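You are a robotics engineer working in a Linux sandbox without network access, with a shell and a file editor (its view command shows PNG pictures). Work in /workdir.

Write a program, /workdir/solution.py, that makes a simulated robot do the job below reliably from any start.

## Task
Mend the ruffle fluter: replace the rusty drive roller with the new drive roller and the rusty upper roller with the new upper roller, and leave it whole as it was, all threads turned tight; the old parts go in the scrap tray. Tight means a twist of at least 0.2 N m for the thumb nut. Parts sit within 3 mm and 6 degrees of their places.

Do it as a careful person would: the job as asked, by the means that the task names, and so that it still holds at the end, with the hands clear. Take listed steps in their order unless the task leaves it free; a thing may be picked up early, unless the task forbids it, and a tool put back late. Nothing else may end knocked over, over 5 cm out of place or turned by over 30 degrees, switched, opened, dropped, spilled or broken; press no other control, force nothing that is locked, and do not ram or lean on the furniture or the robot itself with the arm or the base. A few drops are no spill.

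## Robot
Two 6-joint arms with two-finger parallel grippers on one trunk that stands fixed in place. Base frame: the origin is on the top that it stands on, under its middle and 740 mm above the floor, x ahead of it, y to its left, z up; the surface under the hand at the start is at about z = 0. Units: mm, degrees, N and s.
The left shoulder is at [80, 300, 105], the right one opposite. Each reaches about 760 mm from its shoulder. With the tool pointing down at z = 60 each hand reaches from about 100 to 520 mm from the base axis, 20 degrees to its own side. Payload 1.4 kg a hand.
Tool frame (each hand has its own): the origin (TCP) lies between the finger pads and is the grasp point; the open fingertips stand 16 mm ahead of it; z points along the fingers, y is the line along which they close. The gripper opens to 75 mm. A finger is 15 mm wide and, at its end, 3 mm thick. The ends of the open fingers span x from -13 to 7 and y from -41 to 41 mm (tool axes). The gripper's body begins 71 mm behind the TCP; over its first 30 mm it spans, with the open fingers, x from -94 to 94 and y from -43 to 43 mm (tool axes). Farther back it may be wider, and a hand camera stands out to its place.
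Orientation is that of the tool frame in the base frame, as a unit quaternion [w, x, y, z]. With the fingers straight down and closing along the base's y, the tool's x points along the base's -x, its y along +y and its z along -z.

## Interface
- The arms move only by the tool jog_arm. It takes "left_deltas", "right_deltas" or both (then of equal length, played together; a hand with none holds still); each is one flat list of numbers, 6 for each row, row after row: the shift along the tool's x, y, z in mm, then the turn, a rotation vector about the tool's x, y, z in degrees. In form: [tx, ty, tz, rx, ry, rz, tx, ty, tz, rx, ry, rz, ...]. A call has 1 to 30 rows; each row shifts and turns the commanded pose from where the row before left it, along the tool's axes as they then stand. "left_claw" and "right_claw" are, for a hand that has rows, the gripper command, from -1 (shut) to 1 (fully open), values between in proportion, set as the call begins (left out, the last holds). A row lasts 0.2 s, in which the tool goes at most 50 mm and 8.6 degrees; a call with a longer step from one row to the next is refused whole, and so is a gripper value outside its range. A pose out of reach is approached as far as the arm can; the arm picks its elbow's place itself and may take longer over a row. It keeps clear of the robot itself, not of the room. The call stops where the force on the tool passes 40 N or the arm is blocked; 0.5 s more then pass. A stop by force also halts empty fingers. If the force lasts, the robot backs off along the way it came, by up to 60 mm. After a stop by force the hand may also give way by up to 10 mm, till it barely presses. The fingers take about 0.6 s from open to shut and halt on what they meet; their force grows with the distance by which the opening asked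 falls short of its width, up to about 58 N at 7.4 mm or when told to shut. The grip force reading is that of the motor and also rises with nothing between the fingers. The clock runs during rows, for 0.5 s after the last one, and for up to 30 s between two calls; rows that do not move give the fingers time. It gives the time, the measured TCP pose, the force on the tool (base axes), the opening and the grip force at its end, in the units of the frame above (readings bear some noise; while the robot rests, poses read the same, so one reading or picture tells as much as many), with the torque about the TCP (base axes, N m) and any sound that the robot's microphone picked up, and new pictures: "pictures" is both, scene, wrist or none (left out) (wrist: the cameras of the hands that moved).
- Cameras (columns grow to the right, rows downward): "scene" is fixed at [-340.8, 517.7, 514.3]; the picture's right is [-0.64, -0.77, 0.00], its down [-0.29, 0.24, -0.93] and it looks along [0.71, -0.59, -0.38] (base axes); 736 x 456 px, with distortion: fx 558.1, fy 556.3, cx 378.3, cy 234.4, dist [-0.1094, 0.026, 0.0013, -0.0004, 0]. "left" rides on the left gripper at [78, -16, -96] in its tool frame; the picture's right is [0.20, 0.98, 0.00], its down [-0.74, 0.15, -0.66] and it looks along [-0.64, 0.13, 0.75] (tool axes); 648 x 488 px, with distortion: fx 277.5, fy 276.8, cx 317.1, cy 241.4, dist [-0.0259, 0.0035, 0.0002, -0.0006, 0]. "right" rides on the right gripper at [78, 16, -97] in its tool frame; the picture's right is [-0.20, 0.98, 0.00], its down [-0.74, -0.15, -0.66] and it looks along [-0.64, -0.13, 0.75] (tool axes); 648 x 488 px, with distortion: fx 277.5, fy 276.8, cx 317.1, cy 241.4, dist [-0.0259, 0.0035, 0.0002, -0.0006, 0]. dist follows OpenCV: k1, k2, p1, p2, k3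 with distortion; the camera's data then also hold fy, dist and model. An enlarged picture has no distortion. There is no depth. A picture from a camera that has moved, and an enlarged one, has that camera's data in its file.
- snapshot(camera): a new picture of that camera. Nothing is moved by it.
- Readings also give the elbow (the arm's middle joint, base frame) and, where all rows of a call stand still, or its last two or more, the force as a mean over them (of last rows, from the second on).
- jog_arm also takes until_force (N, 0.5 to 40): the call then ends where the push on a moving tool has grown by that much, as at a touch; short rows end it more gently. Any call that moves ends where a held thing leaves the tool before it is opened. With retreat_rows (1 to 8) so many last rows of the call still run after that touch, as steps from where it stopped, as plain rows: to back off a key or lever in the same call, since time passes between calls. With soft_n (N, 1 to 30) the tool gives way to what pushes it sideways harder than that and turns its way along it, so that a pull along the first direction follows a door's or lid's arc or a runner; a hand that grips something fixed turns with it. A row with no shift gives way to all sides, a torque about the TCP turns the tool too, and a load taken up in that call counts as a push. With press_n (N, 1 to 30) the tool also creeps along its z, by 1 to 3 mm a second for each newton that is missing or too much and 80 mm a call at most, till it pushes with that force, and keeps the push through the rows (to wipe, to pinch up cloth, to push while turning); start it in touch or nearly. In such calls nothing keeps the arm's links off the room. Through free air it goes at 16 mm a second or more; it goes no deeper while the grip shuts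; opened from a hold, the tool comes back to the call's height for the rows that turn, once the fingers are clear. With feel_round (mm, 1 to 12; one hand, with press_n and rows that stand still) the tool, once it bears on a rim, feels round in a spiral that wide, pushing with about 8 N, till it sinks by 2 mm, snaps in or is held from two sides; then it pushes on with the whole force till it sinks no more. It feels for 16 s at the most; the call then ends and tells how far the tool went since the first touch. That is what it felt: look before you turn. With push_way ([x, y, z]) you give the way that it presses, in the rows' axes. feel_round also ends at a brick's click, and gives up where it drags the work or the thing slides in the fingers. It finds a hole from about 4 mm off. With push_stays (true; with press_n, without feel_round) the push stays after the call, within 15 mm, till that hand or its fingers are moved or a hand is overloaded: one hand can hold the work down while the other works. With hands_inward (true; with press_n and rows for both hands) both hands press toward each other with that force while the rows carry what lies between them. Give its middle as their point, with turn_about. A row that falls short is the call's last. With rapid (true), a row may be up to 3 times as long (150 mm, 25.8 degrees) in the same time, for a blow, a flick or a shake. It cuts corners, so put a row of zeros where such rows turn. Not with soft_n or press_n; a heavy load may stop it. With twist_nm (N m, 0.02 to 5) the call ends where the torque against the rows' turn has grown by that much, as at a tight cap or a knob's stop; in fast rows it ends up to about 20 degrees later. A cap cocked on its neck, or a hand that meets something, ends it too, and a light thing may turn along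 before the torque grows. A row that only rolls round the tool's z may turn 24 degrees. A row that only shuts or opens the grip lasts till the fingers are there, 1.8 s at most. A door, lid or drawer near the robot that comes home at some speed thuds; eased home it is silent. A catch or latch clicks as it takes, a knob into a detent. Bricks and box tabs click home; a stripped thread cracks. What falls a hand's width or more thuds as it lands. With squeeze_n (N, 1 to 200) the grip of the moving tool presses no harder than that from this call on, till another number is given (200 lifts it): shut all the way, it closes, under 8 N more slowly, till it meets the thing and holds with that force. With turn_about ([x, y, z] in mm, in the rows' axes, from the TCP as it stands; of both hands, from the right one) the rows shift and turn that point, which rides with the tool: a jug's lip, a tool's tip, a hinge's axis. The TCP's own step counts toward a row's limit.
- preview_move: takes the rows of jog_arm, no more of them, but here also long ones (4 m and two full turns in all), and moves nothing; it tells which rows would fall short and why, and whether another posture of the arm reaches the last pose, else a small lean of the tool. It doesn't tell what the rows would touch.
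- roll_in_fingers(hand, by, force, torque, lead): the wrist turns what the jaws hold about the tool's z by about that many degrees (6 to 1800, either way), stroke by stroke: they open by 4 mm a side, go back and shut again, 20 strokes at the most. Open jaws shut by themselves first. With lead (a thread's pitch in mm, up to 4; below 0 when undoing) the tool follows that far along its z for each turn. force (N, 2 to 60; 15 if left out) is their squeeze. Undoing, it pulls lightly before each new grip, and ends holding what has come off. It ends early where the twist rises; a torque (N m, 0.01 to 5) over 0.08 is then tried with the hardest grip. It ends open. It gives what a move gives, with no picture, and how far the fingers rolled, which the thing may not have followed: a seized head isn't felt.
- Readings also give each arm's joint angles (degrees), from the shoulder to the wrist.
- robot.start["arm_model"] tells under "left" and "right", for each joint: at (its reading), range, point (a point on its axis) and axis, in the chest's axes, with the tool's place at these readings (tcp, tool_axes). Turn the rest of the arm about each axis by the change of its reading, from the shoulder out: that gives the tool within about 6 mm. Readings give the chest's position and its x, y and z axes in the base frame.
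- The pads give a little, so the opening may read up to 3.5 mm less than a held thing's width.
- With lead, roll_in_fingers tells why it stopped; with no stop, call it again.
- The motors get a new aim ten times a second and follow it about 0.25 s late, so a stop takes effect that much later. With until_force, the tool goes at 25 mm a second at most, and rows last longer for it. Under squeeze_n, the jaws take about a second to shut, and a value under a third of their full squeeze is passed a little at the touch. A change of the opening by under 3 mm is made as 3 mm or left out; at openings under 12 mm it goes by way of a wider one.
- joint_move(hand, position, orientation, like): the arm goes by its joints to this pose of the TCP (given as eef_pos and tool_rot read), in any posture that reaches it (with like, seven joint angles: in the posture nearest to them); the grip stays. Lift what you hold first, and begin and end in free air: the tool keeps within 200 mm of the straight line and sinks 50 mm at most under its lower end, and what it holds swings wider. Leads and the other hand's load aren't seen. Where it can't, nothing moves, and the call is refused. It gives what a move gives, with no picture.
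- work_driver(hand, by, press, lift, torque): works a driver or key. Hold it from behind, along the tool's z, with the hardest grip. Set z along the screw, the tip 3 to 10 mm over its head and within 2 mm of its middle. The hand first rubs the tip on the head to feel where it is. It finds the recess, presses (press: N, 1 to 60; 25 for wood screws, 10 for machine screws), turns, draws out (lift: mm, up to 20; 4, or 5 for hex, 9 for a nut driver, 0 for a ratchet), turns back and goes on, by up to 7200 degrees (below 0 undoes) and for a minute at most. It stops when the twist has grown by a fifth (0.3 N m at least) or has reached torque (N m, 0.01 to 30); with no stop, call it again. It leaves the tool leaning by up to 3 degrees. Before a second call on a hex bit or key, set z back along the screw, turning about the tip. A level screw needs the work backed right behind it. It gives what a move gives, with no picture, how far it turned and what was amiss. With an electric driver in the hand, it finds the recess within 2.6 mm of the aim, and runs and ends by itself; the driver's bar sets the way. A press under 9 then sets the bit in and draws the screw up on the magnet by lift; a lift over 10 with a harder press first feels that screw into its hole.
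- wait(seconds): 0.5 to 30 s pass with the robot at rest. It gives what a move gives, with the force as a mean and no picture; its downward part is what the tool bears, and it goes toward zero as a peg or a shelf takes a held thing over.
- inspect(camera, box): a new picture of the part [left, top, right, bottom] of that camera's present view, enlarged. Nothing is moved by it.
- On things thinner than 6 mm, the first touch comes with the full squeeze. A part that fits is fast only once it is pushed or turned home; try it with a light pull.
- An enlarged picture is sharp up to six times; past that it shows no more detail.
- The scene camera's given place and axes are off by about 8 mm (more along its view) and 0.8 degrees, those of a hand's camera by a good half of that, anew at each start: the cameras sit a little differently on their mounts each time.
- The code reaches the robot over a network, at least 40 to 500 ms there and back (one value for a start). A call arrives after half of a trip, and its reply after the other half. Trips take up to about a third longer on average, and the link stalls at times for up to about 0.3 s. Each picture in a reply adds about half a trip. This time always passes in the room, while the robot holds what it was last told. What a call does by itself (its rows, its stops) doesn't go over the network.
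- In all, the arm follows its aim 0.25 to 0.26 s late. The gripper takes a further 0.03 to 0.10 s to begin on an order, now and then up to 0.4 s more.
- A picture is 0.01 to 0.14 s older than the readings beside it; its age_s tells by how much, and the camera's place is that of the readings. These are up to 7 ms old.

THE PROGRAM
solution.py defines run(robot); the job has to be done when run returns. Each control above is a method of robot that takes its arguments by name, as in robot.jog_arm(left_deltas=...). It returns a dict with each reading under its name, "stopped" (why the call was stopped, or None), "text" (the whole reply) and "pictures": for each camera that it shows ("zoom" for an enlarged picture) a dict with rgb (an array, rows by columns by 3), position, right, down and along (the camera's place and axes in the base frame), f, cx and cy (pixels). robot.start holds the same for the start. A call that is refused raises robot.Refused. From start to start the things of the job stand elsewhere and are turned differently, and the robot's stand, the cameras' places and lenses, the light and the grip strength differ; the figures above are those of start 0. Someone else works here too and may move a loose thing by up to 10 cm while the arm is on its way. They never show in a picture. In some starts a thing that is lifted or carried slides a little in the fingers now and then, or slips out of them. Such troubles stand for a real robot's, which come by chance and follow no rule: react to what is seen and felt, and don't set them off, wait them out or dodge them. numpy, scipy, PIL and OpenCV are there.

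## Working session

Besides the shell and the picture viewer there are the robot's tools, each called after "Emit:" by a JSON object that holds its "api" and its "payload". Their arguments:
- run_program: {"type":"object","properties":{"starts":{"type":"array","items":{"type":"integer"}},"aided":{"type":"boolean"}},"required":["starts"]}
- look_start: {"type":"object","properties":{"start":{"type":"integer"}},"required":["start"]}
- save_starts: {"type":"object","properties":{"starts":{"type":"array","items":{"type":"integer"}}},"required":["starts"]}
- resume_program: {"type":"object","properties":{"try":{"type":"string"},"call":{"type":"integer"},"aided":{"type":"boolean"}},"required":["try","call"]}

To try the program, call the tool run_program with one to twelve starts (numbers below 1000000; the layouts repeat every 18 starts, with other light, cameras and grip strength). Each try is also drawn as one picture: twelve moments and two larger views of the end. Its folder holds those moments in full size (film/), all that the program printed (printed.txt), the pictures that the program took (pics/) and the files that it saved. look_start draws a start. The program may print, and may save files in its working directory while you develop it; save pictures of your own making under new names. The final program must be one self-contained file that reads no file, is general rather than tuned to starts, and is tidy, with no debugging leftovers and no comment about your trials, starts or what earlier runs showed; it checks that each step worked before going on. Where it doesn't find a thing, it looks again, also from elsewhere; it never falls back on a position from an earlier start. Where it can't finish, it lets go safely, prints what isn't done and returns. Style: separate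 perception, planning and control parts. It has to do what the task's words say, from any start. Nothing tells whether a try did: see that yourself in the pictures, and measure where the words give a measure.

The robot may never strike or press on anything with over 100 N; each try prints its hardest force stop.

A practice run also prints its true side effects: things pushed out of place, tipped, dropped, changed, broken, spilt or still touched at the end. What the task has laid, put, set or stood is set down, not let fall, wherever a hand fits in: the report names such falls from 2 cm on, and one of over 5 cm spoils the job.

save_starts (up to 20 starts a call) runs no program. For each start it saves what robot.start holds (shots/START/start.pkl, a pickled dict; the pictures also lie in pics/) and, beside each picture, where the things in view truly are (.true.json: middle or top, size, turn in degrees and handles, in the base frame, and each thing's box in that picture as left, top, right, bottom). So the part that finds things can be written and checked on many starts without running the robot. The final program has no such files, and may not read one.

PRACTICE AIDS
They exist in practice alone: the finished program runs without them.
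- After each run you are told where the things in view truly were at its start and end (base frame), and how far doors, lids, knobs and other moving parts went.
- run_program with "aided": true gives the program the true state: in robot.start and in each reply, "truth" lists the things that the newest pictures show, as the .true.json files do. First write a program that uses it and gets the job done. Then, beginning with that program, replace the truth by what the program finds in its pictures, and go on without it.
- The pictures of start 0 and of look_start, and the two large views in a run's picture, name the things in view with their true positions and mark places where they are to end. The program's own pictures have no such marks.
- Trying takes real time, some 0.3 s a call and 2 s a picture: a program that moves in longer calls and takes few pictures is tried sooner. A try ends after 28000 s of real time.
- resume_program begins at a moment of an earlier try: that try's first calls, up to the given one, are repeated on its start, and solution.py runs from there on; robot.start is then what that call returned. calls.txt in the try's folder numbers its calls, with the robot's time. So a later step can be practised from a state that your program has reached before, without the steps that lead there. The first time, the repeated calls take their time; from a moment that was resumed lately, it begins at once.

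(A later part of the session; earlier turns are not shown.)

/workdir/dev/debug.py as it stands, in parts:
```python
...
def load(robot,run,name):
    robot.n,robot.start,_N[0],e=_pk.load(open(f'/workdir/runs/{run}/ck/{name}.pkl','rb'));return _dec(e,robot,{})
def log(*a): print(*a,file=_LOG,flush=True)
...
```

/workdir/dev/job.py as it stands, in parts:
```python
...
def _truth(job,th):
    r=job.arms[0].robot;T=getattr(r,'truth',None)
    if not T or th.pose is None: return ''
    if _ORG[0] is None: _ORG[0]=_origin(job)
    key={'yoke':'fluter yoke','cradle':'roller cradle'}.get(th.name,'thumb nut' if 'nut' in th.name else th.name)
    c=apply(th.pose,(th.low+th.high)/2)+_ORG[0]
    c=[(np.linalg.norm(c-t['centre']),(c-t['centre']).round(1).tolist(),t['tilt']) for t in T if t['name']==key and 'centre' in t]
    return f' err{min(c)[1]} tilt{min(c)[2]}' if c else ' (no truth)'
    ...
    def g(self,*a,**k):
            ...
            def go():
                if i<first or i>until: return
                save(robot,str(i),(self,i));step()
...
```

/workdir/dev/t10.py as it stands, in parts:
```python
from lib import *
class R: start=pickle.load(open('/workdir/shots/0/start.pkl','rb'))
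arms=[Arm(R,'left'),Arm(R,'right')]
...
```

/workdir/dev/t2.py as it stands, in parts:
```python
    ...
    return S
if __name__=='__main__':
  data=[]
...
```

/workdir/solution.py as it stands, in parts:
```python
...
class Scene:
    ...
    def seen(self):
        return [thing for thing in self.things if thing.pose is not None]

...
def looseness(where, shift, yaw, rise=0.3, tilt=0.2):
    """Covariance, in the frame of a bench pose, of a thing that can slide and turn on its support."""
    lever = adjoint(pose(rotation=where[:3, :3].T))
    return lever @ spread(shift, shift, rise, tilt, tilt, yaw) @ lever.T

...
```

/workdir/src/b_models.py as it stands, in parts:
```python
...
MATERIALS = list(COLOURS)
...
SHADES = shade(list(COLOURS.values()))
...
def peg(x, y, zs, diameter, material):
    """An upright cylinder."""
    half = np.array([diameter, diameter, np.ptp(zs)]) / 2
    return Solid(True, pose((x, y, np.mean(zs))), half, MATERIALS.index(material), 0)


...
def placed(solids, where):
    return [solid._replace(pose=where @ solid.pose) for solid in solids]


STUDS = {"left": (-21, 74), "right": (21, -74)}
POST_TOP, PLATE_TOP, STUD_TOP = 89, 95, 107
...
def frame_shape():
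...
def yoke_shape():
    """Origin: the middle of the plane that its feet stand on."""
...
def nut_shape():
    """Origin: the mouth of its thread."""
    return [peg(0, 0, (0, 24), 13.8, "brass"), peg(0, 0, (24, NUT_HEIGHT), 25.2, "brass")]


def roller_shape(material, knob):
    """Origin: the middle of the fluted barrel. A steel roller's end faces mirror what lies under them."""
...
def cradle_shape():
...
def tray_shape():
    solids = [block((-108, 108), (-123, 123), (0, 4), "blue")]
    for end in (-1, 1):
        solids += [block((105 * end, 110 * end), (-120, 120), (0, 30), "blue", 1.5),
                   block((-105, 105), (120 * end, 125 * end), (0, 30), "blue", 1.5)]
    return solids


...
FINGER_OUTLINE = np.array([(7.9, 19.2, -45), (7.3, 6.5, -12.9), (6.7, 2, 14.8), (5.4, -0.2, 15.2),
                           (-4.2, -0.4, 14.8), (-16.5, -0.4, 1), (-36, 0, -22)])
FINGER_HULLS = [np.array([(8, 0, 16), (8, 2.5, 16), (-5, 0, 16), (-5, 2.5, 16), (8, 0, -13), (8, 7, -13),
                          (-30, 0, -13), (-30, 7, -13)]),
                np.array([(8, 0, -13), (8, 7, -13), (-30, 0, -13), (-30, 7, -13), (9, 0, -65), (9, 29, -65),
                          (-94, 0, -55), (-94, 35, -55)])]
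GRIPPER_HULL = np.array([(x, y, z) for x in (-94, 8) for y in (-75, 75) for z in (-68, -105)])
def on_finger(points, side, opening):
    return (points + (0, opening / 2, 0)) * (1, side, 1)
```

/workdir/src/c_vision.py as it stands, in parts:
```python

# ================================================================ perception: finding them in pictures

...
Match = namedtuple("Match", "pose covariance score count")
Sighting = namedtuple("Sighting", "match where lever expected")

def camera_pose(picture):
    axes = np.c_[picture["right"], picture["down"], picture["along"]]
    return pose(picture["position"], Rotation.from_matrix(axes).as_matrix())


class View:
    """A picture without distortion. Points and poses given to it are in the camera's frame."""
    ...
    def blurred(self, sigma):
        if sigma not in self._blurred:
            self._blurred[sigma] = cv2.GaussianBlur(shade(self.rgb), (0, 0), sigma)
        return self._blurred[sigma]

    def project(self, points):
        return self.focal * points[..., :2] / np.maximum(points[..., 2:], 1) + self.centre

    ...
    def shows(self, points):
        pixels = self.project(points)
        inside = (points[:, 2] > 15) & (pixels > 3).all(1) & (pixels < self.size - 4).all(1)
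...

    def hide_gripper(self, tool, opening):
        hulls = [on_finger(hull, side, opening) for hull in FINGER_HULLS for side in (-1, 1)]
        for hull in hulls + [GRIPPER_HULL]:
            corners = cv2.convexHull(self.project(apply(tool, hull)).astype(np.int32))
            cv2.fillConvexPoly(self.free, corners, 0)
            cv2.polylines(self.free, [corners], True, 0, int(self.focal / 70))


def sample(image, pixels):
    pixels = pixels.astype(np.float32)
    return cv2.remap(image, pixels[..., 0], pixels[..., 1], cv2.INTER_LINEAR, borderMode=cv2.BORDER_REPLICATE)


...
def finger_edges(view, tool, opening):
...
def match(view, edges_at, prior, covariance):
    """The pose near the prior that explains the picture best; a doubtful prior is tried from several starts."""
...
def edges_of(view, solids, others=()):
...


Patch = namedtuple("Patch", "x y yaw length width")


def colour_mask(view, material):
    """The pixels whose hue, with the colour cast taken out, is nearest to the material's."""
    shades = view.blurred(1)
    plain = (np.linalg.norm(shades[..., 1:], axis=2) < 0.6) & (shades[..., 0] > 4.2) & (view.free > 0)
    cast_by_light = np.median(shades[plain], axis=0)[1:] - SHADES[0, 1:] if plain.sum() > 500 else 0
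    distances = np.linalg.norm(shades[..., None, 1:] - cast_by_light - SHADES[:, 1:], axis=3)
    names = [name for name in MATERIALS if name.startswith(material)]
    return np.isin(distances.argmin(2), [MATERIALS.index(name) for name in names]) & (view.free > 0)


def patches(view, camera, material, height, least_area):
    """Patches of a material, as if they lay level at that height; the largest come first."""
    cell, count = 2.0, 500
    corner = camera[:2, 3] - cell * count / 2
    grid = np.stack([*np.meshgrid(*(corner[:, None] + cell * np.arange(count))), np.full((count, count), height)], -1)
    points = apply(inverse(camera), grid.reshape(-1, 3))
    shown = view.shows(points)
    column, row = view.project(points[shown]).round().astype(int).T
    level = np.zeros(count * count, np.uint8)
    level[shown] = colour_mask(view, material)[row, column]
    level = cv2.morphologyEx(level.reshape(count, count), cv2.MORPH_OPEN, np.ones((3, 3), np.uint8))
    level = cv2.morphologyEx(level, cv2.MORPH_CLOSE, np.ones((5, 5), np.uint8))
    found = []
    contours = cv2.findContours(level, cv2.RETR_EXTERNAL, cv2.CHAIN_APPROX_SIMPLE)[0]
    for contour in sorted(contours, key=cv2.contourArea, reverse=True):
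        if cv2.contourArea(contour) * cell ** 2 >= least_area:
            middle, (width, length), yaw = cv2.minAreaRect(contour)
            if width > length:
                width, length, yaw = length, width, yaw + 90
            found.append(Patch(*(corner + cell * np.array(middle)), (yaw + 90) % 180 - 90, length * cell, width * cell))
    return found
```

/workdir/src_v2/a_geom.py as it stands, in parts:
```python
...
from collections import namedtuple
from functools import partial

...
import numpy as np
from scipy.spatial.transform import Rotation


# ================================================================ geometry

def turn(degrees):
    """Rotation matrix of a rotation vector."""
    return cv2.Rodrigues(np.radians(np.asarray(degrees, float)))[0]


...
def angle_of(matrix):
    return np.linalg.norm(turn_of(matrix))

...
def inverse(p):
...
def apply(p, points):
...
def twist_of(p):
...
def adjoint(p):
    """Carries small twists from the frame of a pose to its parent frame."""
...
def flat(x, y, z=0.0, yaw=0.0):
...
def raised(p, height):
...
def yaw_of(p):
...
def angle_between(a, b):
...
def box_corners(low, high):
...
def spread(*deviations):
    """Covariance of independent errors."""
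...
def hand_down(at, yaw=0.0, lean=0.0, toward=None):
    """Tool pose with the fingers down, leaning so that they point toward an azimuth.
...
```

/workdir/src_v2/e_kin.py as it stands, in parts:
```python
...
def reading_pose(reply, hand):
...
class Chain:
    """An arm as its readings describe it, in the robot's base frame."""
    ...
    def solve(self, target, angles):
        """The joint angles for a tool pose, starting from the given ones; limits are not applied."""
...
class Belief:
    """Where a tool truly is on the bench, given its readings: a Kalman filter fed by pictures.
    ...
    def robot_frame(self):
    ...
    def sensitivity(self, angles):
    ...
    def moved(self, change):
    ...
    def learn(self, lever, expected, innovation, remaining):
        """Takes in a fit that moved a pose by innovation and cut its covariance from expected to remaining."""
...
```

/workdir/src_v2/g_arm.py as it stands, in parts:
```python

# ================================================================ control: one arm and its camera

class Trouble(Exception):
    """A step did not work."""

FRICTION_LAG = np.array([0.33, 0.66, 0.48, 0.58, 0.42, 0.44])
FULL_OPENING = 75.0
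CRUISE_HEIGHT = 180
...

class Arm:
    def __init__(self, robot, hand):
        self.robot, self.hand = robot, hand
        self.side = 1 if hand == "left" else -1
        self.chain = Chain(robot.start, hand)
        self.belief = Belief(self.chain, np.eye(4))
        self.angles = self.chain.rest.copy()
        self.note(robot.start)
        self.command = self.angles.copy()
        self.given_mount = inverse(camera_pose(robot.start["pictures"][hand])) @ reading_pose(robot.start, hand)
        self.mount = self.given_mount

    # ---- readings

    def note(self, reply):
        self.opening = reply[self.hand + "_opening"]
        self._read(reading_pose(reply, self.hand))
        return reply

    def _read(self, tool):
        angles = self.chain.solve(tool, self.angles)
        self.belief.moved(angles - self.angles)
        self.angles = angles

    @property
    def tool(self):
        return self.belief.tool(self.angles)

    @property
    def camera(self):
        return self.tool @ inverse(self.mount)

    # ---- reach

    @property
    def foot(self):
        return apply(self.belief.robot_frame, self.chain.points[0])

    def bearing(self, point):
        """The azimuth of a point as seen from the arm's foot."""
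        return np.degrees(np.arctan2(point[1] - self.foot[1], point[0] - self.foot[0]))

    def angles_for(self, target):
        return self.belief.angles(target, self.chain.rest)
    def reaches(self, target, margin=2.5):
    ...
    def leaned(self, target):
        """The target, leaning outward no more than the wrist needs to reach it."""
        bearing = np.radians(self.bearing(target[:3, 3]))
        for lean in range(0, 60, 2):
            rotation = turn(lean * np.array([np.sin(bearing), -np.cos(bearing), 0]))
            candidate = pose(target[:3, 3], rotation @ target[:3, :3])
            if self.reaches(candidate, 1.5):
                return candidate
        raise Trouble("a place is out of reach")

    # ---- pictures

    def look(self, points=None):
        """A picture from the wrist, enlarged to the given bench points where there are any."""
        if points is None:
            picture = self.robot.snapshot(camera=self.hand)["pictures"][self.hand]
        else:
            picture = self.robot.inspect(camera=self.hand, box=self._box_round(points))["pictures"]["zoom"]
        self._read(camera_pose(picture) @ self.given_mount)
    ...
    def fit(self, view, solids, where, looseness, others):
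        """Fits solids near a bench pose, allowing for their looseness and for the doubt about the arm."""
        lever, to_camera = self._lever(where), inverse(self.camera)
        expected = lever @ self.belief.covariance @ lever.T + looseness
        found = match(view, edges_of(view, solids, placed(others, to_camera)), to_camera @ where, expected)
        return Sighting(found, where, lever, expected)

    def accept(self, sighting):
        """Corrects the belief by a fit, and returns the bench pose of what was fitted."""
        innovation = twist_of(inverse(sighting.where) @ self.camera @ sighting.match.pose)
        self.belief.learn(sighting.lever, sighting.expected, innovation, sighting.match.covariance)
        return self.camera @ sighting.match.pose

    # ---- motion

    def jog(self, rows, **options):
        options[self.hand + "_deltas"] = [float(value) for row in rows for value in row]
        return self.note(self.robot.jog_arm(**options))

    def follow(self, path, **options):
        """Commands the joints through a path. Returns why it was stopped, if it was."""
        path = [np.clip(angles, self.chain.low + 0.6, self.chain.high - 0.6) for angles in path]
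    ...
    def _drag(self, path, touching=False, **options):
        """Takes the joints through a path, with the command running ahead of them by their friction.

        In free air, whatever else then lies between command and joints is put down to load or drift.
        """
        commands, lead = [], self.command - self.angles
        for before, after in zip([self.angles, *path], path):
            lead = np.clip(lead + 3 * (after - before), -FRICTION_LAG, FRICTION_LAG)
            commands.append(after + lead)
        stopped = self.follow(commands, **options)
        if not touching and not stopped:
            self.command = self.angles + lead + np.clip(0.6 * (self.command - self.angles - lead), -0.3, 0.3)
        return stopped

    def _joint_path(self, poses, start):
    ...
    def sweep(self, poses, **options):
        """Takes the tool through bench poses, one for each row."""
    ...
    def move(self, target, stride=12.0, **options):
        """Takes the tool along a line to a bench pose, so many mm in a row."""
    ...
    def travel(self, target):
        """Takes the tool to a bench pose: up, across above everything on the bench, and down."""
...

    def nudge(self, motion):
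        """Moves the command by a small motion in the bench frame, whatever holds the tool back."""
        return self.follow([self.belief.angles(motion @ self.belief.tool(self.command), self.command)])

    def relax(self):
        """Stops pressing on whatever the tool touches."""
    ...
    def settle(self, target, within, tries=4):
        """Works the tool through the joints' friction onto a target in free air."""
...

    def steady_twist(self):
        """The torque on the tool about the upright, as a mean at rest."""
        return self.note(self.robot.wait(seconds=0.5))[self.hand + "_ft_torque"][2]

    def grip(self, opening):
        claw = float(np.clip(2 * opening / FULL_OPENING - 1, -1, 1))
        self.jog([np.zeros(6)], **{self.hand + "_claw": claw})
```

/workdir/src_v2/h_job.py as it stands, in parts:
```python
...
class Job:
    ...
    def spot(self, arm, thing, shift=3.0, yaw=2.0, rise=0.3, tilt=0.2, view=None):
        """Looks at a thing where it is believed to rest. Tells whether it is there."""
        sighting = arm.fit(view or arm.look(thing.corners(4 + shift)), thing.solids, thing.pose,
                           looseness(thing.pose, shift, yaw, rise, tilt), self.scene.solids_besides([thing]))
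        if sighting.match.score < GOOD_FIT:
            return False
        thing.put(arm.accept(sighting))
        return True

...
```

```bash
cd /workdir && python3 - <<'E'
def sub(path,a,b):
    s=open(path).read();assert s.count(a)==1,(path,a,s.count(a));open(path,'w').write(s.replace(a,b))
def cut(path,a,b,new):
    s=open(path).read();i=s.index(a);j=s.index(b,i) if b else len(s);open(path,'w').write(s[:i]+new+s[j:])
sub('src/a_geom.py','''import Rotation

''','''import Rotation


class Trouble(Exception):
    """A step did not work."""

''')
sub('src/a_geom.py','from functools import partial','from functools import lru_cache, partial')
sub('src/b_models.py','''STUDS = {''','''def corners_of(solid):
    return apply(solid.pose, box_corners(-solid.half, solid.half))


def bottom_of(solid):
    steepness = np.abs(solid.pose[2, :3])
    if solid.round:
        steepness[:2] = np.hypot(*steepness[:2]), 0
    return solid.pose[2, 3] - steepness @ solid.half


def gaps(points, solids):
    """How far each point is from the nearest solid; below 0 inside one."""
    least = np.full(len(points), np.inf)
    for solid in solids:
        local = np.abs(apply(inverse(solid.pose), points))
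        if solid.round:
            local[:, 0], local[:, 1] = np.hypot(local[:, 0], local[:, 1]), 0
        beyond = local - solid.half
        least = np.minimum(least, np.linalg.norm(np.maximum(beyond, 0), axis=1) + np.minimum(beyond.max(1), 0))
    return least


STUDS = {''')
open('src/b_models.py','a').write('''
@lru_cache(None)
def hand_points(opening):
    """Points on the fingers, the gripper's body and the camera, in the tool frame."""
    levels, backs, thicknesses = np.array([(-71, -94, 30), (-60, -94, 30), (-45, -68, 19), (-13, -29, 7), (16, -5, 3)]).T
    finger = []
    for z in (16, 11, 5, -3, -13, -24, -36, -48, -60, -71):
        back, thickness = np.interp(z, levels, backs), np.interp(z, levels, thicknesses)
        finger += [(x, y, z) for x in np.linspace(back, 7, 2 + int((7 - back) / 12)) for y in (0, thickness)]
    body = [(x, y, z) for x in np.linspace(-94, 94, 11) for y in (-40, -13, 13, 40) for z in (-71, -110)]
    return np.vstack([on_finger(np.array(finger), side, opening) for side in (-1, 1)] + [body])

''')
s=open('src/b_models.py').read().replace('''side, 1)


@lru''','''side, 1)


@lru''');open('src/b_models.py','w').write(s)
cut('src/c_vision.py','    def hide_gripper','def sample(','''    def blot(self, mask, points):
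        """Clears the part of a mask that the hull of the points covers."""
        corners = cv2.convexHull(self.project(points).clip(-1e4, 1e4).astype(np.int32))
        cv2.fillConvexPoly(mask, corners, 0)
        cv2.polylines(mask, [corners], True, 0, int(self.focal / 70))

    def hide_gripper(self, tool, opening):
        for hull in [on_finger(hull, side, opening) for hull in FINGER_HULLS for side in (-1, 1)] + [GRIPPER_HULL]:
            self.blot(self.free, apply(tool, hull))


''')
cut('src/c_vision.py','Patch = namedtuple',None,'''def colour_mask(view, material):
    """The pixels whose hue, with the colour cast taken out, is nearest to the material's."""
    shades = view.blurred(1)
    plain = (np.linalg.norm(shades[..., 1:], axis=2) < 0.6) & (shades[..., 0] > 4.2) & (view.free > 0)
    cast_by_light = np.median(shades[plain], axis=0)[1:] - SHADES[0, 1:] if plain.sum() > 500 else 0
    distances = np.linalg.norm(shades[..., None, 1:] - cast_by_light - SHADES[:, 1:], axis=3)
    return np.isin(distances.argmin(2), [index for index, name in enumerate(MATERIALS) if name.startswith(material)])


def on_level(view, camera, pixels, height):
    """The bench points at a height that pixels show."""
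    rays = view.rays(pixels) @ camera[:3, :3].T
    return camera[:3, 3] + rays * (height - camera[2, 3]) / np.minimum(rays[:, 2:], -1e-3)


def footprint(points):
    """The middle and the direction of the least rectangle round level points, as a pose on the bench top."""
    middle, (width, length), yaw = cv2.minAreaRect(points[:, :2].astype(np.float32))
    return flat(*middle, 0, (yaw + 90 * (width > length) + 90) % 180 - 90)


def patches(view, camera, material, area, known=()):
    """Outlines of the patches of a material that no known solid explains; the nearest in area comes first."""
    grid = np.stack(np.meshgrid(*map(np.arange, view.size)), -1).reshape(-1, 2)
    nearby = np.linalg.norm(on_level(view, camera, grid, 0) - camera[:3, 3], axis=1) < 650
    mask = view.free * (colour_mask(view, material) & nearby.reshape(view.free.shape))
    for solid in placed(known, inverse(camera)):
        if MATERIALS[solid.material].startswith(material) and view.shows(corners_of(solid)).any():
            view.blot(mask, corners_of(solid))
    mask = cv2.morphologyEx(mask, cv2.MORPH_OPEN, np.ones((4, 4), np.uint8))
    mask = cv2.morphologyEx(mask, cv2.MORPH_CLOSE, np.ones((9, 9), np.uint8))
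    outlines = [contour[:, 0] for contour in cv2.findContours(mask, cv2.RETR_EXTERNAL, cv2.CHAIN_APPROX_SIMPLE)[0]]
    shares = np.array([cv2.contourArea(on_level(view, camera, pixels, 20)[:, :2].astype(np.float32)) / area
                       for pixels in outlines])
    return [outlines[index] for index in np.argsort(np.abs(np.log(shares + 1e-6))) if 0.15 < shares[index] < 5]
''')
E
cat > src/d_scene.py <<'E'

# ================================================================ perception: the things of the job

HALF_TURN = flat(0, 0, 0, 180)
COMPASS = range(0, 360, 45)


class Thing:
    """Something on the bench and where it is believed to be (None: not seen yet)."""
    material, area = "black", 20000

    def __init__(self, name, solids, home=None):
        self.name, self.solids, self.home = name, solids, home
        corners = np.vstack([corners_of(solid) for solid in solids])
        self.low, self.high = corners.min(0), corners.max(0)
        self.middle, self.size = (self.low + self.high) / 2, np.linalg.norm(self.high - self.low)
        self.holder, self.grip, self.last_rest = None, None, home
        self.dropped_at, self.askew = None, False

    @property
    def pose(self):
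        return self.holder.tool @ self.grip if self.holder else self.last_rest

    @property
    def centre(self):
        return apply(self.pose, self.middle)

    def put(self, where):
        self.holder, self.grip, self.last_rest, self.dropped_at = None, None, where, None

    def lose(self):
        """It has to be looked for, beginning where it was last believed to be."""
        self.dropped_at, self.holder, self.grip = self.pose, None, None

    def corners(self, margin=0, where=None):
        return apply(self.pose if where is None else where, box_corners(self.low - margin, self.high + margin))

    def covers(self, point, margin=0):
        """Whether a point is straight over or under it."""
        local = apply(inverse(self.pose), point)
        return (np.abs(local - self.middle) < (self.high - self.low) / 2 + margin)[:2].all()

    def twins(self, where):
        """The poses that look the same."""
        return [where, where @ HALF_TURN]

    def misfit(self, goal):
        """How far it is from a pose: mm and degrees."""
        offset = min((inverse(twin) @ self.pose for twin in self.twins(goal)), key=angle_of)
        return np.linalg.norm(offset[:3, 3]), angle_of(offset)

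    def is_at(self, goal, shift, degrees):
        return np.less(self.misfit(goal), (shift, degrees)).all()

    def resting(self, yaw=0.0, tilt=(0, 0, 0)):
        """Its pose, so turned, when it rests on the bench with its middle over the origin."""
        where = flat(0, 0, 0, yaw) @ pose(rotation=turn(tilt)) @ pose(-self.middle)
        return raised(where, -min(bottom_of(solid) for solid in placed(self.solids, where)))

    def ways_to_lie(self):
        """How it may be found, if a patch of its colour runs along y."""
        return [self.resting()]

    def ways_to_leave(self):
        """How it may be set down for a change of grip."""
        return [flat(0, 0, 0, yaw) @ self.ways_to_lie()[0] for yaw in COMPASS]


class Stand(Thing):
    """Something that parts lie in."""

    def __init__(self, name, solids, material, area):
        super().__init__(name, solids)
        self.material, self.area = material, area

    def ways_to_lie(self):
        return [self.resting(0), self.resting(90)]


class Yoke(Thing):
    material, area = "red", 5000
    width, entry = 16, STUD_TOP - POST_TOP

    def __init__(self):
        super().__init__("yoke", yoke_shape(), flat(0, 0, POST_TOP))

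    def grasps(self):
        """Tool poses that take it, in its own frame; the best come first."""
        return [hand_down((0, 0, 18.5), 90, lean) @ pose((0, 0, -6)) for lean in (5, 10, 15, 20, 25, -5, -15)]


class Nut(Thing):
    material, area = "brass", 750
    width, entry = 25.5, STUD_TOP - PLATE_TOP
    LYING, TOPPLING = 75, 112

    def __init__(self, side):
        super().__init__(side + " thumb nut", nut_shape(), flat(*STUDS[side], PLATE_TOP))

    def twins(self, where):
        return [where @ flat(0, 0, 0, yaw) for yaw in range(0, 360, 15)]

    def misfit(self, goal):
        return np.linalg.norm(self.pose[:3, 3] - goal[:3, 3]), angle_between(self.pose[:3, 2], goal[:3, 2])

    def ways_to_lie(self):
        lying = [self.resting(yaw, (0, self.LYING, 0)) for yaw in COMPASS]
        return [self.resting(), self.resting(0, (0, 180, 0)), *lying]

    def ways_to_leave(self):
        tilted = [self.resting(yaw, (0, tilt, 0)) for tilt in (self.LYING, self.TOPPLING) for yaw in COMPASS]
        return [self.resting(), *tilted]

    def grasps(self):
        """Grasps from above, for turning it; then slanted ones, for standing it up."""
        straight = [hand_down((0, 0, 29), 0, lean) @ pose((-0.5, 0, -11.5)) for lean in (3, 6, 9, 12, 15, 20)]
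        slants = (42, -36, 48, 36, -30, -42, 60, -60, 75, -75, 90, -90, 140, -145)
        return straight + [pose((0, 0, 29), turn((0, -lean, 0))) @ hand_down((0, 0, 8)) for lean in slants]


class Roller(Thing):
    area, width = 4500, 28

    def __init__(self, rusty, drive):
        self.material, self.drive = "rust" if rusty else "steel", drive
        knob = ("rusty knob" if rusty else "black") if drive else None
        name = ("rusty " if rusty else "new ") + ("drive roller" if drive else "upper roller")
        super().__init__(name, roller_shape(self.material, knob), flat(0, 0, 52 if drive else 80))
        self.entry = POST_TOP + self.width / 2 - self.home[2, 3]
        if not rusty:
            self.put(None)

    def twins(self, where):
        return [where] if self.drive else [where, where @ HALF_TURN]

    def misfit(self, goal):
        tilt = min(angle_between(self.pose[:3, 1], twin[:3, 1]) for twin in self.twins(goal))
        return np.linalg.norm(self.pose[:3, 3] - goal[:3, 3]), tilt

    def ways_to_lie(self):
        """The knob props up one end of a drive roller."""
        return [self.resting(yaw, (-3.4, 0, 0)) for yaw in (0, 180)] if self.drive else [self.resting()]

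    def grasps(self):
        return [hand_down((0, shift, 0), yaw, lean) @ pose((0, 0, -6))
                for shift in (0, -20, 20) for lean in (10, 14, 18, 22, 3) for yaw in (90, -90)]


class Scene:
    def __init__(self):
        self.frame = Thing("frame", frame_shape(), np.eye(4))
        self.tray = Stand("scrap tray", tray_shape(), "blue", 55000)
        self.cradle = Stand("cradle", cradle_shape(), "wood", 25000)
        self.yoke, self.nuts = Yoke(), [Nut(side) for side in STUDS]
        self.rusty_drive, self.rusty_upper = Roller(True, True), Roller(True, False)
        self.new_drive, self.new_upper = Roller(False, True), Roller(False, False)
        self.things = [self.frame, self.tray, self.cradle, self.yoke, *self.nuts,
                       self.rusty_drive, self.rusty_upper, self.new_drive, self.new_upper]

    def known(self):
        return [thing for thing in self.things if thing.pose is not None and thing.dropped_at is None]

    def fluter(self):
        """The frame and the parts that sit in it."""
        return [thing for thing in self.known()
                if thing.home is not None and not thing.holder and thing.is_at(thing.home, 8, 5)]

    def stand_of(self, part):
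        """The tray or the cradle, if a part last lay in it."""
        for stand in (self.tray, self.cradle):
            if stand.pose is not None and part.last_rest is not None and part is not stand:
                if stand.covers(apply(part.last_rest, part.middle)):
                    return stand
        return None

    def update(self, thing, where):
        """Notes where a thing rests; what lies in it has moved along."""
        for part in self.things:
            if self.stand_of(part) is thing and not part.holder:
                motions = [twin @ inverse(thing.pose) for twin in thing.twins(where)]
                part.last_rest = min(motions, key=angle_of) @ part.last_rest
        thing.put(where)

    def solids(self, things):
        return [solid for thing in things for solid in placed(thing.solids, thing.pose)]

    def solids_besides(self, things):
        return self.solids([thing for thing in self.known() if thing not in things])

E
cat > src/f_eye.py <<'E'

# ================================================================ perception: the camera on a wrist

GOOD_FIT = 0.5
FIXED = spread(*[0.05] * 6)
Sighting = namedtuple("Sighting", "match where lever expected")


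def looseness(where, shift, yaw, rise=0.3, tilt=0.2):
    """Covariance, in the frame of a bench pose, of a thing that can slide and turn on its support."""
    lever = adjoint(pose(rotation=where[:3, :3].T))
    return lever @ spread(shift, shift, rise, tilt, tilt, yaw) @ lever.T


def best_of(sightings):
    return max(sightings, key=lambda sighting: sighting.match.score, default=None)


class Eye:
    """Takes pictures from where its arm stands, and corrects the scene and the arm's belief by them."""

    def __init__(self, robot, arm, scene):
        self.robot, self.arm, self.scene = robot, arm, scene
        picture = robot.start["pictures"][arm.hand]
        self.wide = View(picture)
        self.given_mount = inverse(camera_pose(picture)) @ reading_pose(robot.start, arm.hand)
        self.mount = self.given_mount

    @property
    def camera(self):
        return self.arm.tool @ inverse(self.mount)

    def look(self, points=None):
        """A picture, enlarged to the given bench points where there are any."""
        hand = self.arm.hand
        if points is None:
            picture = self.robot.snapshot(camera=hand)["pictures"][hand]
        else:
            picture = self.robot.inspect(camera=hand, box=self._box_round(points))["pictures"]["zoom"]
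        self.arm.read(camera_pose(picture) @ self.given_mount)
        view = View(picture)
        view.hide_gripper(self.mount, self.arm.opening)
        return view

    def _box_round(self, points):
        whole = self.wide.size
        pixels = np.clip(self.wide.project(apply(inverse(self.camera), points)), 0, whole)
        size = whole * np.clip((np.ptp(pixels, axis=0) / whole).max() * 1.1, 1 / 6, 1)
        corner = np.clip((pixels.min(0) + pixels.max(0) - size) / 2, 0, whole - size)
        return [int(value) for value in (*corner, *(corner + size))]

    def calibrate(self):
        """Finds how the camera sits on its mount from the outline of the fingers. Tells whether it could."""
        opening = self.arm.opening
        tips = [on_finger(FINGER_OUTLINE, side, opening + 30) for side in (-1, 1)]
        view = self.look(apply(self.arm.tool, np.vstack(tips + [[(20, 0, 30)]])))
        view.free[:] = 1
        lever = adjoint(inverse(self.given_mount))
        found = match(view, lambda tool: finger_edges(view, tool, opening), self.given_mount,
                      lever @ spread(3.5, 3.5, 5, 0.3, 0.3, 0.3) @ lever.T)
        if found.score > 0.7:
            self.mount = found.pose
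        return found.score > 0.7

    def fit(self, view, solids, where, looseness, others):
        """Fits solids near a bench pose, allowing for their looseness and for the doubt about the arm."""
        belief, to_camera = self.arm.belief, inverse(self.camera)
        lever = -adjoint(inverse(where) @ self.arm.tool) @ belief.sensitivity(self.arm.angles)
        expected = lever @ belief.covariance @ lever.T + looseness
        found = match(view, edges_of(view, solids, placed(others, to_camera)), to_camera @ where, expected)
        return Sighting(found, where, lever, expected)

    def accept(self, sighting):
        """Corrects the belief by a fit, and returns the bench pose of what was fitted."""
        innovation = twist_of(inverse(sighting.where) @ self.camera @ sighting.match.pose)
        self.arm.belief.learn(sighting.lever, sighting.expected, innovation, sighting.match.covariance)
        return self.camera @ sighting.match.pose

    def anchor(self, view=None):
        """Corrects the belief by the sight of the bolted-down fluter. Tells whether that was seen."""
        parts = self.scene.fluter()
        sighting = self.fit(view or self.look(), self.scene.solids(parts), np.eye(4), FIXED,
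                            self.scene.solids_besides(parts))
        if sighting.match.score >= GOOD_FIT:
            self.accept(sighting)
        return sighting.match.score >= GOOD_FIT

    def find_fluter(self):
        """Ties a belief that knows only the robot's frame to the bench. Tells whether it could."""
        arm, yoke, view = self.arm, self.scene.yoke, self.look()
        camera = self.camera
        for pixels in patches(view, camera, yoke.material, 2 * yoke.area)[:4]:
            arm.belief = Belief(arm.chain, footprint(on_level(view, camera, pixels, yoke.centre[2] + 4)))
            if self.anchor(view):
                return True
        arm.belief = Belief(arm.chain, np.eye(4))
        return False

    def spot(self, thing, shift, yaw, rise=0.3, tilt=0.2, good=GOOD_FIT):
        """Looks at a thing where it is believed to rest. Tells whether it is there."""
        if thing.askew:
            rise, tilt = max(rise, 2), max(tilt, 2)
        sighting = self.fit(self.look(thing.corners(4 + shift)), thing.solids, thing.pose,
                            looseness(thing.pose, shift, yaw, rise, tilt), self.scene.solids_besides([thing]))
        if sighting.match.score >= good:
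            self.scene.update(thing, self.accept(sighting))
        return sighting.match.score >= good

    def gauge(self, thing):
        """Measures how a held thing lies between the fingers, where it may have slid. Tells whether it could."""
        view = self.look(thing.corners(10))
        lever = adjoint(inverse(thing.grip) @ pose((0, 0, 8)))
        others = placed(self.scene.solids_besides([thing]), inverse(self.camera))
        best = None
        for slide, swivel in ((2.5, 3), (6, 10)):
            found = match(view, edges_of(view, thing.solids, others), self.mount @ thing.grip,
                          lever @ spread(slide, 0.6, slide, 0.6, swivel, 0.6) @ lever.T)
            if best is None or found.score > best.score + 0.03:
                best = found
            if best.score > 0.78:
                break
        if best.score >= GOOD_FIT:
            thing.grip = inverse(self.mount) @ best.pose
        return best.score >= GOOD_FIT

    def guesses(self, view, thing, pixels):
        """Poses of a thing that would give a patch: on the bench top, or on top of something else."""
        def lying_at(height):
            place = footprint(on_level(view, self.camera, pixels, height + thing.resting()[2, 3] + thing.middle[2]))
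            return [raised(place, height) @ way for way in thing.ways_to_lie()]

        found = lying_at(0)
        if not isinstance(thing, Stand):
            for support, height in ((self.scene.frame, POST_TOP), (self.scene.cradle, 25)):
                if support.pose is not None and support.covers(lying_at(height)[0][:3, 3], 10):
                    found += lying_at(height)
        return found

    def sight(self, thing):
        """Looks for a thing all over the view: where it has been, and at patches of its colour. Tells whether it is there."""
        view, others = self.look(), self.scene.solids_besides([thing])
        self.anchor(view)
        haunts = [where for where in (thing.last_rest, thing.dropped_at, thing.home) if where is not None]
        groups = [[where] for where in haunts if view.shows(apply(inverse(self.camera), thing.corners(0, where))).any()]
        groups += [self.guesses(view, thing, pixels)
                   for pixels in patches(view, self.camera, thing.material, thing.area, others)[:3]]
        play = (0.3, 0.2) if isinstance(thing, Stand) else (4, 5)
        sightings = []
        for guesses in groups:
            view = self.look(thing.corners(20, guesses[0]))
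            sightings += [self.fit(view, thing.solids, guess, looseness(guess, 0.05 * thing.size + 3, 8, *play), others)
                          for guess in guesses]
        best = best_of(sighting for sighting in sightings if self._has_room(thing, sighting, others))
        if best is None or best.match.score < GOOD_FIT + 0.1:
            return False
        self.scene.update(thing, self.accept(best))
        thing.askew = not isinstance(thing, Stand)
        return True

    def _has_room(self, thing, sighting, others):
        """Whether a fitted thing is neither under the bench top nor inside something else."""
        solids = placed(thing.solids, self.camera @ sighting.match.pose)
        inside = gaps(np.array([solid.pose[:3, 3] for solid in solids]), others).min() < -3.5
        return min(map(bottom_of, solids)) > -10 and (isinstance(thing, Stand) or not inside)

    def sort_out_cradle(self):
        """Finds which of the new rollers lies where in the cradle, and which way round."""
        scene = self.scene
        view, rollers = self.look(scene.cradle.corners(10)), (scene.new_drive, scene.new_upper)

        def score(places):
            solids = [solid for roller, place in zip(rollers, places) for solid in placed(roller.solids, place)]
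            return self.fit(view, solids, np.eye(4), FIXED, scene.solids([scene.cradle])).match.score

        ways = [[cradle @ flat(x, 0, 35, yaw) for x in (-40, 40)]
                for cradle in scene.cradle.twins(scene.cradle.pose) for yaw in (0, 180)]
        for roller, place in zip(rollers, max(ways, key=score)):
            roller.put(place)

E
git mv 2>/dev/null; rm src/f_plan.py; mv src/g_arm.py src/h_arm.py; mv src/h_job.py src/i_job.py
sed -i '/^Sighting = /d' src/c_vision.py
sed -i 's/# ================================================================ planning: the arms. kinematics/# ================================================================ perception: where the hands are/' src/e_kin.py
cat > src/g_plan.py <<'E'

# ================================================================ planning: grips, strokes and free places

Plan = namedtuple("Plan", "arm grasp goal final")
MAST_RADIUS, ARM_FOOT_RADIUS = 32, 70
FINGER_ROOM = 10


def turned_about(axis, tool, degrees, rise=0.0):
    """A tool pose turned about the upright line through a point."""
    return flat(axis[0], axis[1], rise, degrees) @ flat(-axis[0], -axis[1]) @ tool


def stroke_limits(arm, axis, tool):
    """How far, clockwise and anticlockwise, the tool can swing about a stud."""
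    limits = []
    for way in (-1, 1):
        degrees = 30
        while degrees < 90 and arm.reaches(turned_about(axis, tool, way * (degrees + 10))):
            degrees += 10
        limits.append(way * degrees)
    return limits


def wrist_turn(arm, tool):
    return abs((yaw_of(tool) - arm.bearing(tool[:3, 3]) + 180) % 360 - 180)


def clear_height(part, where):
    """How far a part has to rise straight up from a pose before it is free of the fluter."""
    in_fluter = np.linalg.norm(where[:2, 3] - part.home[:2, 3]) < 15
    return max(0, part.home[2, 3] + part.entry + 5 - where[2, 3]) if in_fluter else 0


class Planner:
    """Chooses hands, grasps and places. Where there is no choice with room to spare, it accepts less leeway."""

    def __init__(self, scene, arms):
        self.scene, self.arms = scene, arms

    def nearest_arms(self, *places):
        return sorted(self.arms, key=lambda arm: max(np.linalg.norm(place[:2] - arm.foot[:2]) for place in places))

    def robot_body(self, berth=0):
        """The mast and the arms' feet, with a berth round them."""
        mast = peg(*self.arms[0].belief.robot_frame[:2, 3], (0, 300), 2 * (MAST_RADIUS + berth), "black")
        return [mast] + [peg(*arm.foot[:2], (0, 300), 2 * (ARM_FOOT_RADIUS + berth), "black") for arm in self.arms]

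    # ---- grasps

    def has_room(self, tool, opening, obstacles, leeway):
        local = hand_points(opening)
        points, wanted = apply(tool, local), 1 + 0.07 * (16 - local[:, 2]) + leeway
        return (points[:, 2] >= wanted).all() and (gaps(points, obstacles) >= wanted).all()

    def handiest(self, arm, part, poses, grasp, leeway):
        """Of poses of a part, that in which the arm can hold it so with the least turned wrist; None if there is none."""
        obstacles = self.robot_body() + self.scene.solids_besides([part])
        for where in sorted(poses, key=lambda where: wrist_turn(arm, where @ grasp)):
            tool = where @ grasp
            lean = angle_between(tool[:3, 2], np.array([0, 0, -1.0]))
            if lean > (27 if clear_height(part, where) else 52) or abs(tool[2, 1]) > 0.25 or wrist_turn(arm, tool) > 130:
                continue
            if leeway >= 0 and arm.has_balked_near(tool):
                continue
            if arm.reaches(tool) and arm.reaches(raised(tool, max(15, clear_height(part, where)))):
                if self.has_room(tool, part.width + 2 * FINGER_ROOM, obstacles + placed(part.solids, where), leeway):
                    return where
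        return None

    def transfer(self, part, goals):
        """The first move that takes a part toward one of the goals; the nearer arm and the best grasp come first."""
        for leeway in (0, -4, -10):
            plan = self._route(part, goals, leeway)
            if plan:
                return plan
        raise Trouble(f"no hand can take the {part.name} where it has to go")

    def _route(self, part, goals, leeway):
        """Searches back from the goals, through places where the grip can be changed, to where the part is."""
        grasps = part.grasps()
        holds = [(arm, index) for arm in self.nearest_arms(part.centre, goals[0][:3, 3]) for index in range(len(grasps))]
        stations = [[part.pose], goals]

        @lru_cache(None)
        def held_at(station, arm, index):
            poses = [twin for where in stations[station] for twin in part.twins(where)]
            return self.handiest(arm, part, poses, grasps[index], leeway)

        def link(start, end):
            return next((hold for hold in holds if held_at(start, *hold) is not None
                         and held_at(end, *hold) is not None), None)

        queue = [1]
        for end in queue:
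            hold = link(0, end)
            if hold:
                offset = inverse(part.pose) @ held_at(0, *hold)
                return Plan(hold[0], offset @ grasps[hold[1]], held_at(end, *hold) @ inverse(offset), end == 1)
            if all(held_at(0, *hold) is None for hold in holds):
                return None
            if end == 1:
                stations += [[where] for where in self.resting_places(part)]
            queue += [start for start in range(2, len(stations)) if start not in queue and link(start, end)]
        return None

    def reachable_with(self, arm, part, goals):
        """The first of the goals that a held part can be taken to as it lies in the hand; None if there is none."""
        for leeway in (0, -4, -10):
            for goal in goals:
                where = self.handiest(arm, part, part.twins(goal), inverse(part.grip), leeway)
                if where is not None:
                    return where
        return None

    # ---- places

    def free_place(self, radii, wish, obstacles):
        """A roomy place for something of these half sizes, on the robot's side of the fluter and near a wish."""
        rim = np.array([(x * radii[0], y * radii[1], 3) for x in (-1, 0, 1) for y in np.linspace(-1, 1, 7)])
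        places = np.array([(x, y, 0) for x in range(-190, -70, 10) for y in range(-280, 281, 10)], float)
        room = gaps((places[:, None] + rim).reshape(-1, 3), obstacles + self.robot_body(65))
        room = np.minimum(room.reshape(len(places), -1).min(1), 35)
        return flat(*places[np.argmax(room - 0.1 * np.linalg.norm(places[:, :2] - wish, axis=1))])

    def parking_places(self):
        """Where the yoke and the nuts wait while the rollers are changed."""
        middle = self.arms[0].belief.robot_frame[1, 3] / 2
        places, obstacles = {}, self.scene.solids(self.scene.known())
        for part in (self.scene.yoke, *self.scene.nuts):
            places[part] = self.free_place(part.high, (-115, middle + 1.9 * part.home[1, 3]), obstacles)
            obstacles += placed(part.solids, places[part])
        return places

    def resting_places(self, part):
        """Poses in which a part can be left for a while."""
        obstacles, poses = self.scene.solids_besides([part]), []
        for side in (1, -1):
            place = self.free_place(part.high * (1, 1, 0) + 15, (-115, 100 * side), obstacles)
            poses += [place @ way for way in part.ways_to_leave()
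                      if gaps(part.corners(0, place @ way) * (1, 1, 0) + (0, 0, 3), obstacles).min() > 5]
        return poses

    def tray_places(self, roller):
        """The rollers lie side by side in the tray, slanted so that the wrist has turn to spare."""
        tray = self.scene.tray
        along = tray.pose @ (HALF_TURN if abs(yaw_of(tray.pose)) > 90 else np.eye(4)) @ flat(0, 0, 4, -15)
        others = self.scene.solids_besides([roller, tray])
        line = np.array([(0, y, 14) for y in range(-90, 91, 15)])
        places = [along @ flat(x * (-1 if roller.drive else 1), 0) for x in (32, -32, 55, -55, 0)]
        places.sort(key=lambda place: -min(gaps(apply(place, line), others).min(), 35))
        return [places[0] @ way for way in roller.ways_to_lie()]

    def lookouts(self, near):
        """Arms and tool poses for looking at a bench point, and then round it."""
        for offset, aside in [((0, 0), 0), ((0, 0), 60), ((0, 0), -60), ((0, 130), 20), ((0, -130), -20),
                              ((-100, 0), 40), ((100, 0), -40), ((-60, 240), 0), ((-60, -240), 0)]:
            point = np.array([near[0] + offset[0], near[1] + offset[1], 20])
            for arm in self.nearest_arms(point):
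                tool = self._lookout(arm, point, aside)
                if tool is not None and self.has_room(tool, FULL_OPENING, self.robot_body(), 10):
                    yield arm, tool
                    break

    def _lookout(self, arm, point, aside):
        """A tool pose that has a point in the part of the camera's view which the fingers leave free."""
        tool = hand_down((point[0], point[1], 190), arm.bearing(point) + aside, 8)
        for _ in range(2):
            camera, ray = tool @ inverse(arm.eye.mount), tool[:3, :3] @ turn((0, -19, 0))[:, 2]
            target = camera[:3, 3] + ray * (point[2] - camera[2, 3]) / ray[2]
            try:
                tool = arm.leaned(hand_down(tool[:3, 3] + (point - target) * (1, 1, 0), arm.bearing(point) + aside, 8))
            except Trouble:
                return None
        return tool

E
python3 - <<'E'
def sub(path,a,b):
    s=open(path).read();assert s.count(a)==1,(path,a,s.count(a));open(path,'w').write(s.replace(a,b))
def cut(path,a,b,new):
    s=open(path).read();i=s.index(a);j=s.index(b,i) if b else len(s);open(path,'w').write(s[:i]+new+s[j:])
P='/workdir/src/h_arm.py'
cut(P,'# ====','FRICTION_LAG =','# ================================================================ control: one arm\n\n')
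cut(P,'class Arm:','    # ---- reach','''class Arm:
    def __init__(self, robot, hand, scene):
        self.robot, self.hand = robot, hand
        self.side = 1 if hand == "left" else -1
        self.chain = Chain(robot.start, hand)
        self.belief = Belief(self.chain, np.eye(4))
        self.eye = Eye(robot, self, scene)
        self.angles = self.chain.rest.copy()
        self.note(robot.start)
        self.command = self.angles.copy()
        self.balks = []

    # ---- readings

    def note(self, reply):
        self.opening = reply[self.hand + "_opening"]
        self.read(reading_pose(reply, self.hand))
        return reply

    def read(self, tool):
        angles = self.chain.solve(tool, self.angles)
        self.belief.moved(angles - self.angles)
        self.angles = angles

    @property
    def tool(self):
        return self.belief.tool(self.angles)

    def holds(self, width):
        return abs(self.opening - width) < 4

    def steady_twist(self):
        """The torque on the tool about the upright, as a mean at rest."""
        return self.note(self.robot.wait(seconds=0.5))[self.hand + "_ft_torque"][2]

''')
cut(P,'    # ---- pictures','    # ---- motion','''    def has_balked_near(self, target):
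        """Whether the arm has failed to get to a like pose before."""
        return any(np.linalg.norm(balk[:3, 3] - target[:3, 3]) < 60 and angle_of(inverse(balk) @ target) < 25
                   for balk in self.balks)

''')
cut(P,'''    def steady_twist(self):
        """The torque on the tool about the upright, as a mean at rest."""
        return self.note(self.robot.wait(seconds=0.5))[self.hand + "_ft_torque"][2]

    def grip(''','    def grip(','')
sub(P,'''        stopped = self.follow(commands, **options)
        if not touching and not stopped:
            self.command = self.angles + lead + np.clip(0.6 * (self.command - self.angles - lead), -0.3, 0.3)
        return stopped
''','''        had_hold = self.opening > EMPTY_OPENING
        stopped = self.follow(commands, **options)
        if stopped and had_hold and self.opening < EMPTY_OPENING:
            raise Trouble(f"a part slipped from the {self.hand} hand")
        if stopped and not touching and np.abs(path[-1] - self.angles).max() > 1.5:
            self.balks.append(self.belief.tool(path[-1]))
            raise Trouble(f"the {self.hand} arm was held up")
        if not stopped and not touching:
            self.command = self.angles + lead + np.clip(0.6 * (self.command - self.angles - lead), -0.3, 0.3)
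        return stopped
''')
sub(P,'FULL_OPENING = 75.0','FULL_OPENING, EMPTY_OPENING = 75.0, 8.0')
sub(P,'''    def nudge(''','''    def rise(self, height):
        self.move(self.leaned(raised(self.tool, height)), 15)

    def nudge(''')
E
cat > src/i_job.py <<'E'


# ================================================================ control: the job

PITCH, THREAD_LENGTH = 1.0, 6.0
TIGHT_READING = 0.42  # N m: the 0.2 asked for, the wrist's friction and a margin
ATTEMPTS = 8


class Job:
    def __init__(self, robot):
        self.scene = Scene()
        self.arms = [Arm(robot, hand, self.scene) for hand in ("left", "right")]
        self.planner = Planner(self.scene, self.arms)
        self.busy, self.parking = None, {}

    def steps(self):
        """What is to be done, in order. Each step starts from how things stand, so it can be tried again."""
        scene = self.scene
        return [("find the fluter", self.find_fluter),
                ("find the new rollers and the tray", self.survey),
                *[(f"take off the {part.name}", partial(self.take_off, part)) for part in (*scene.nuts, scene.yoke)],
                *[(f"scrap the {part.name}", partial(self.scrap, part))
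                  for part in (scene.rusty_upper, scene.rusty_drive)],
                *[(f"fit the {part.name}", partial(self.fit, part))
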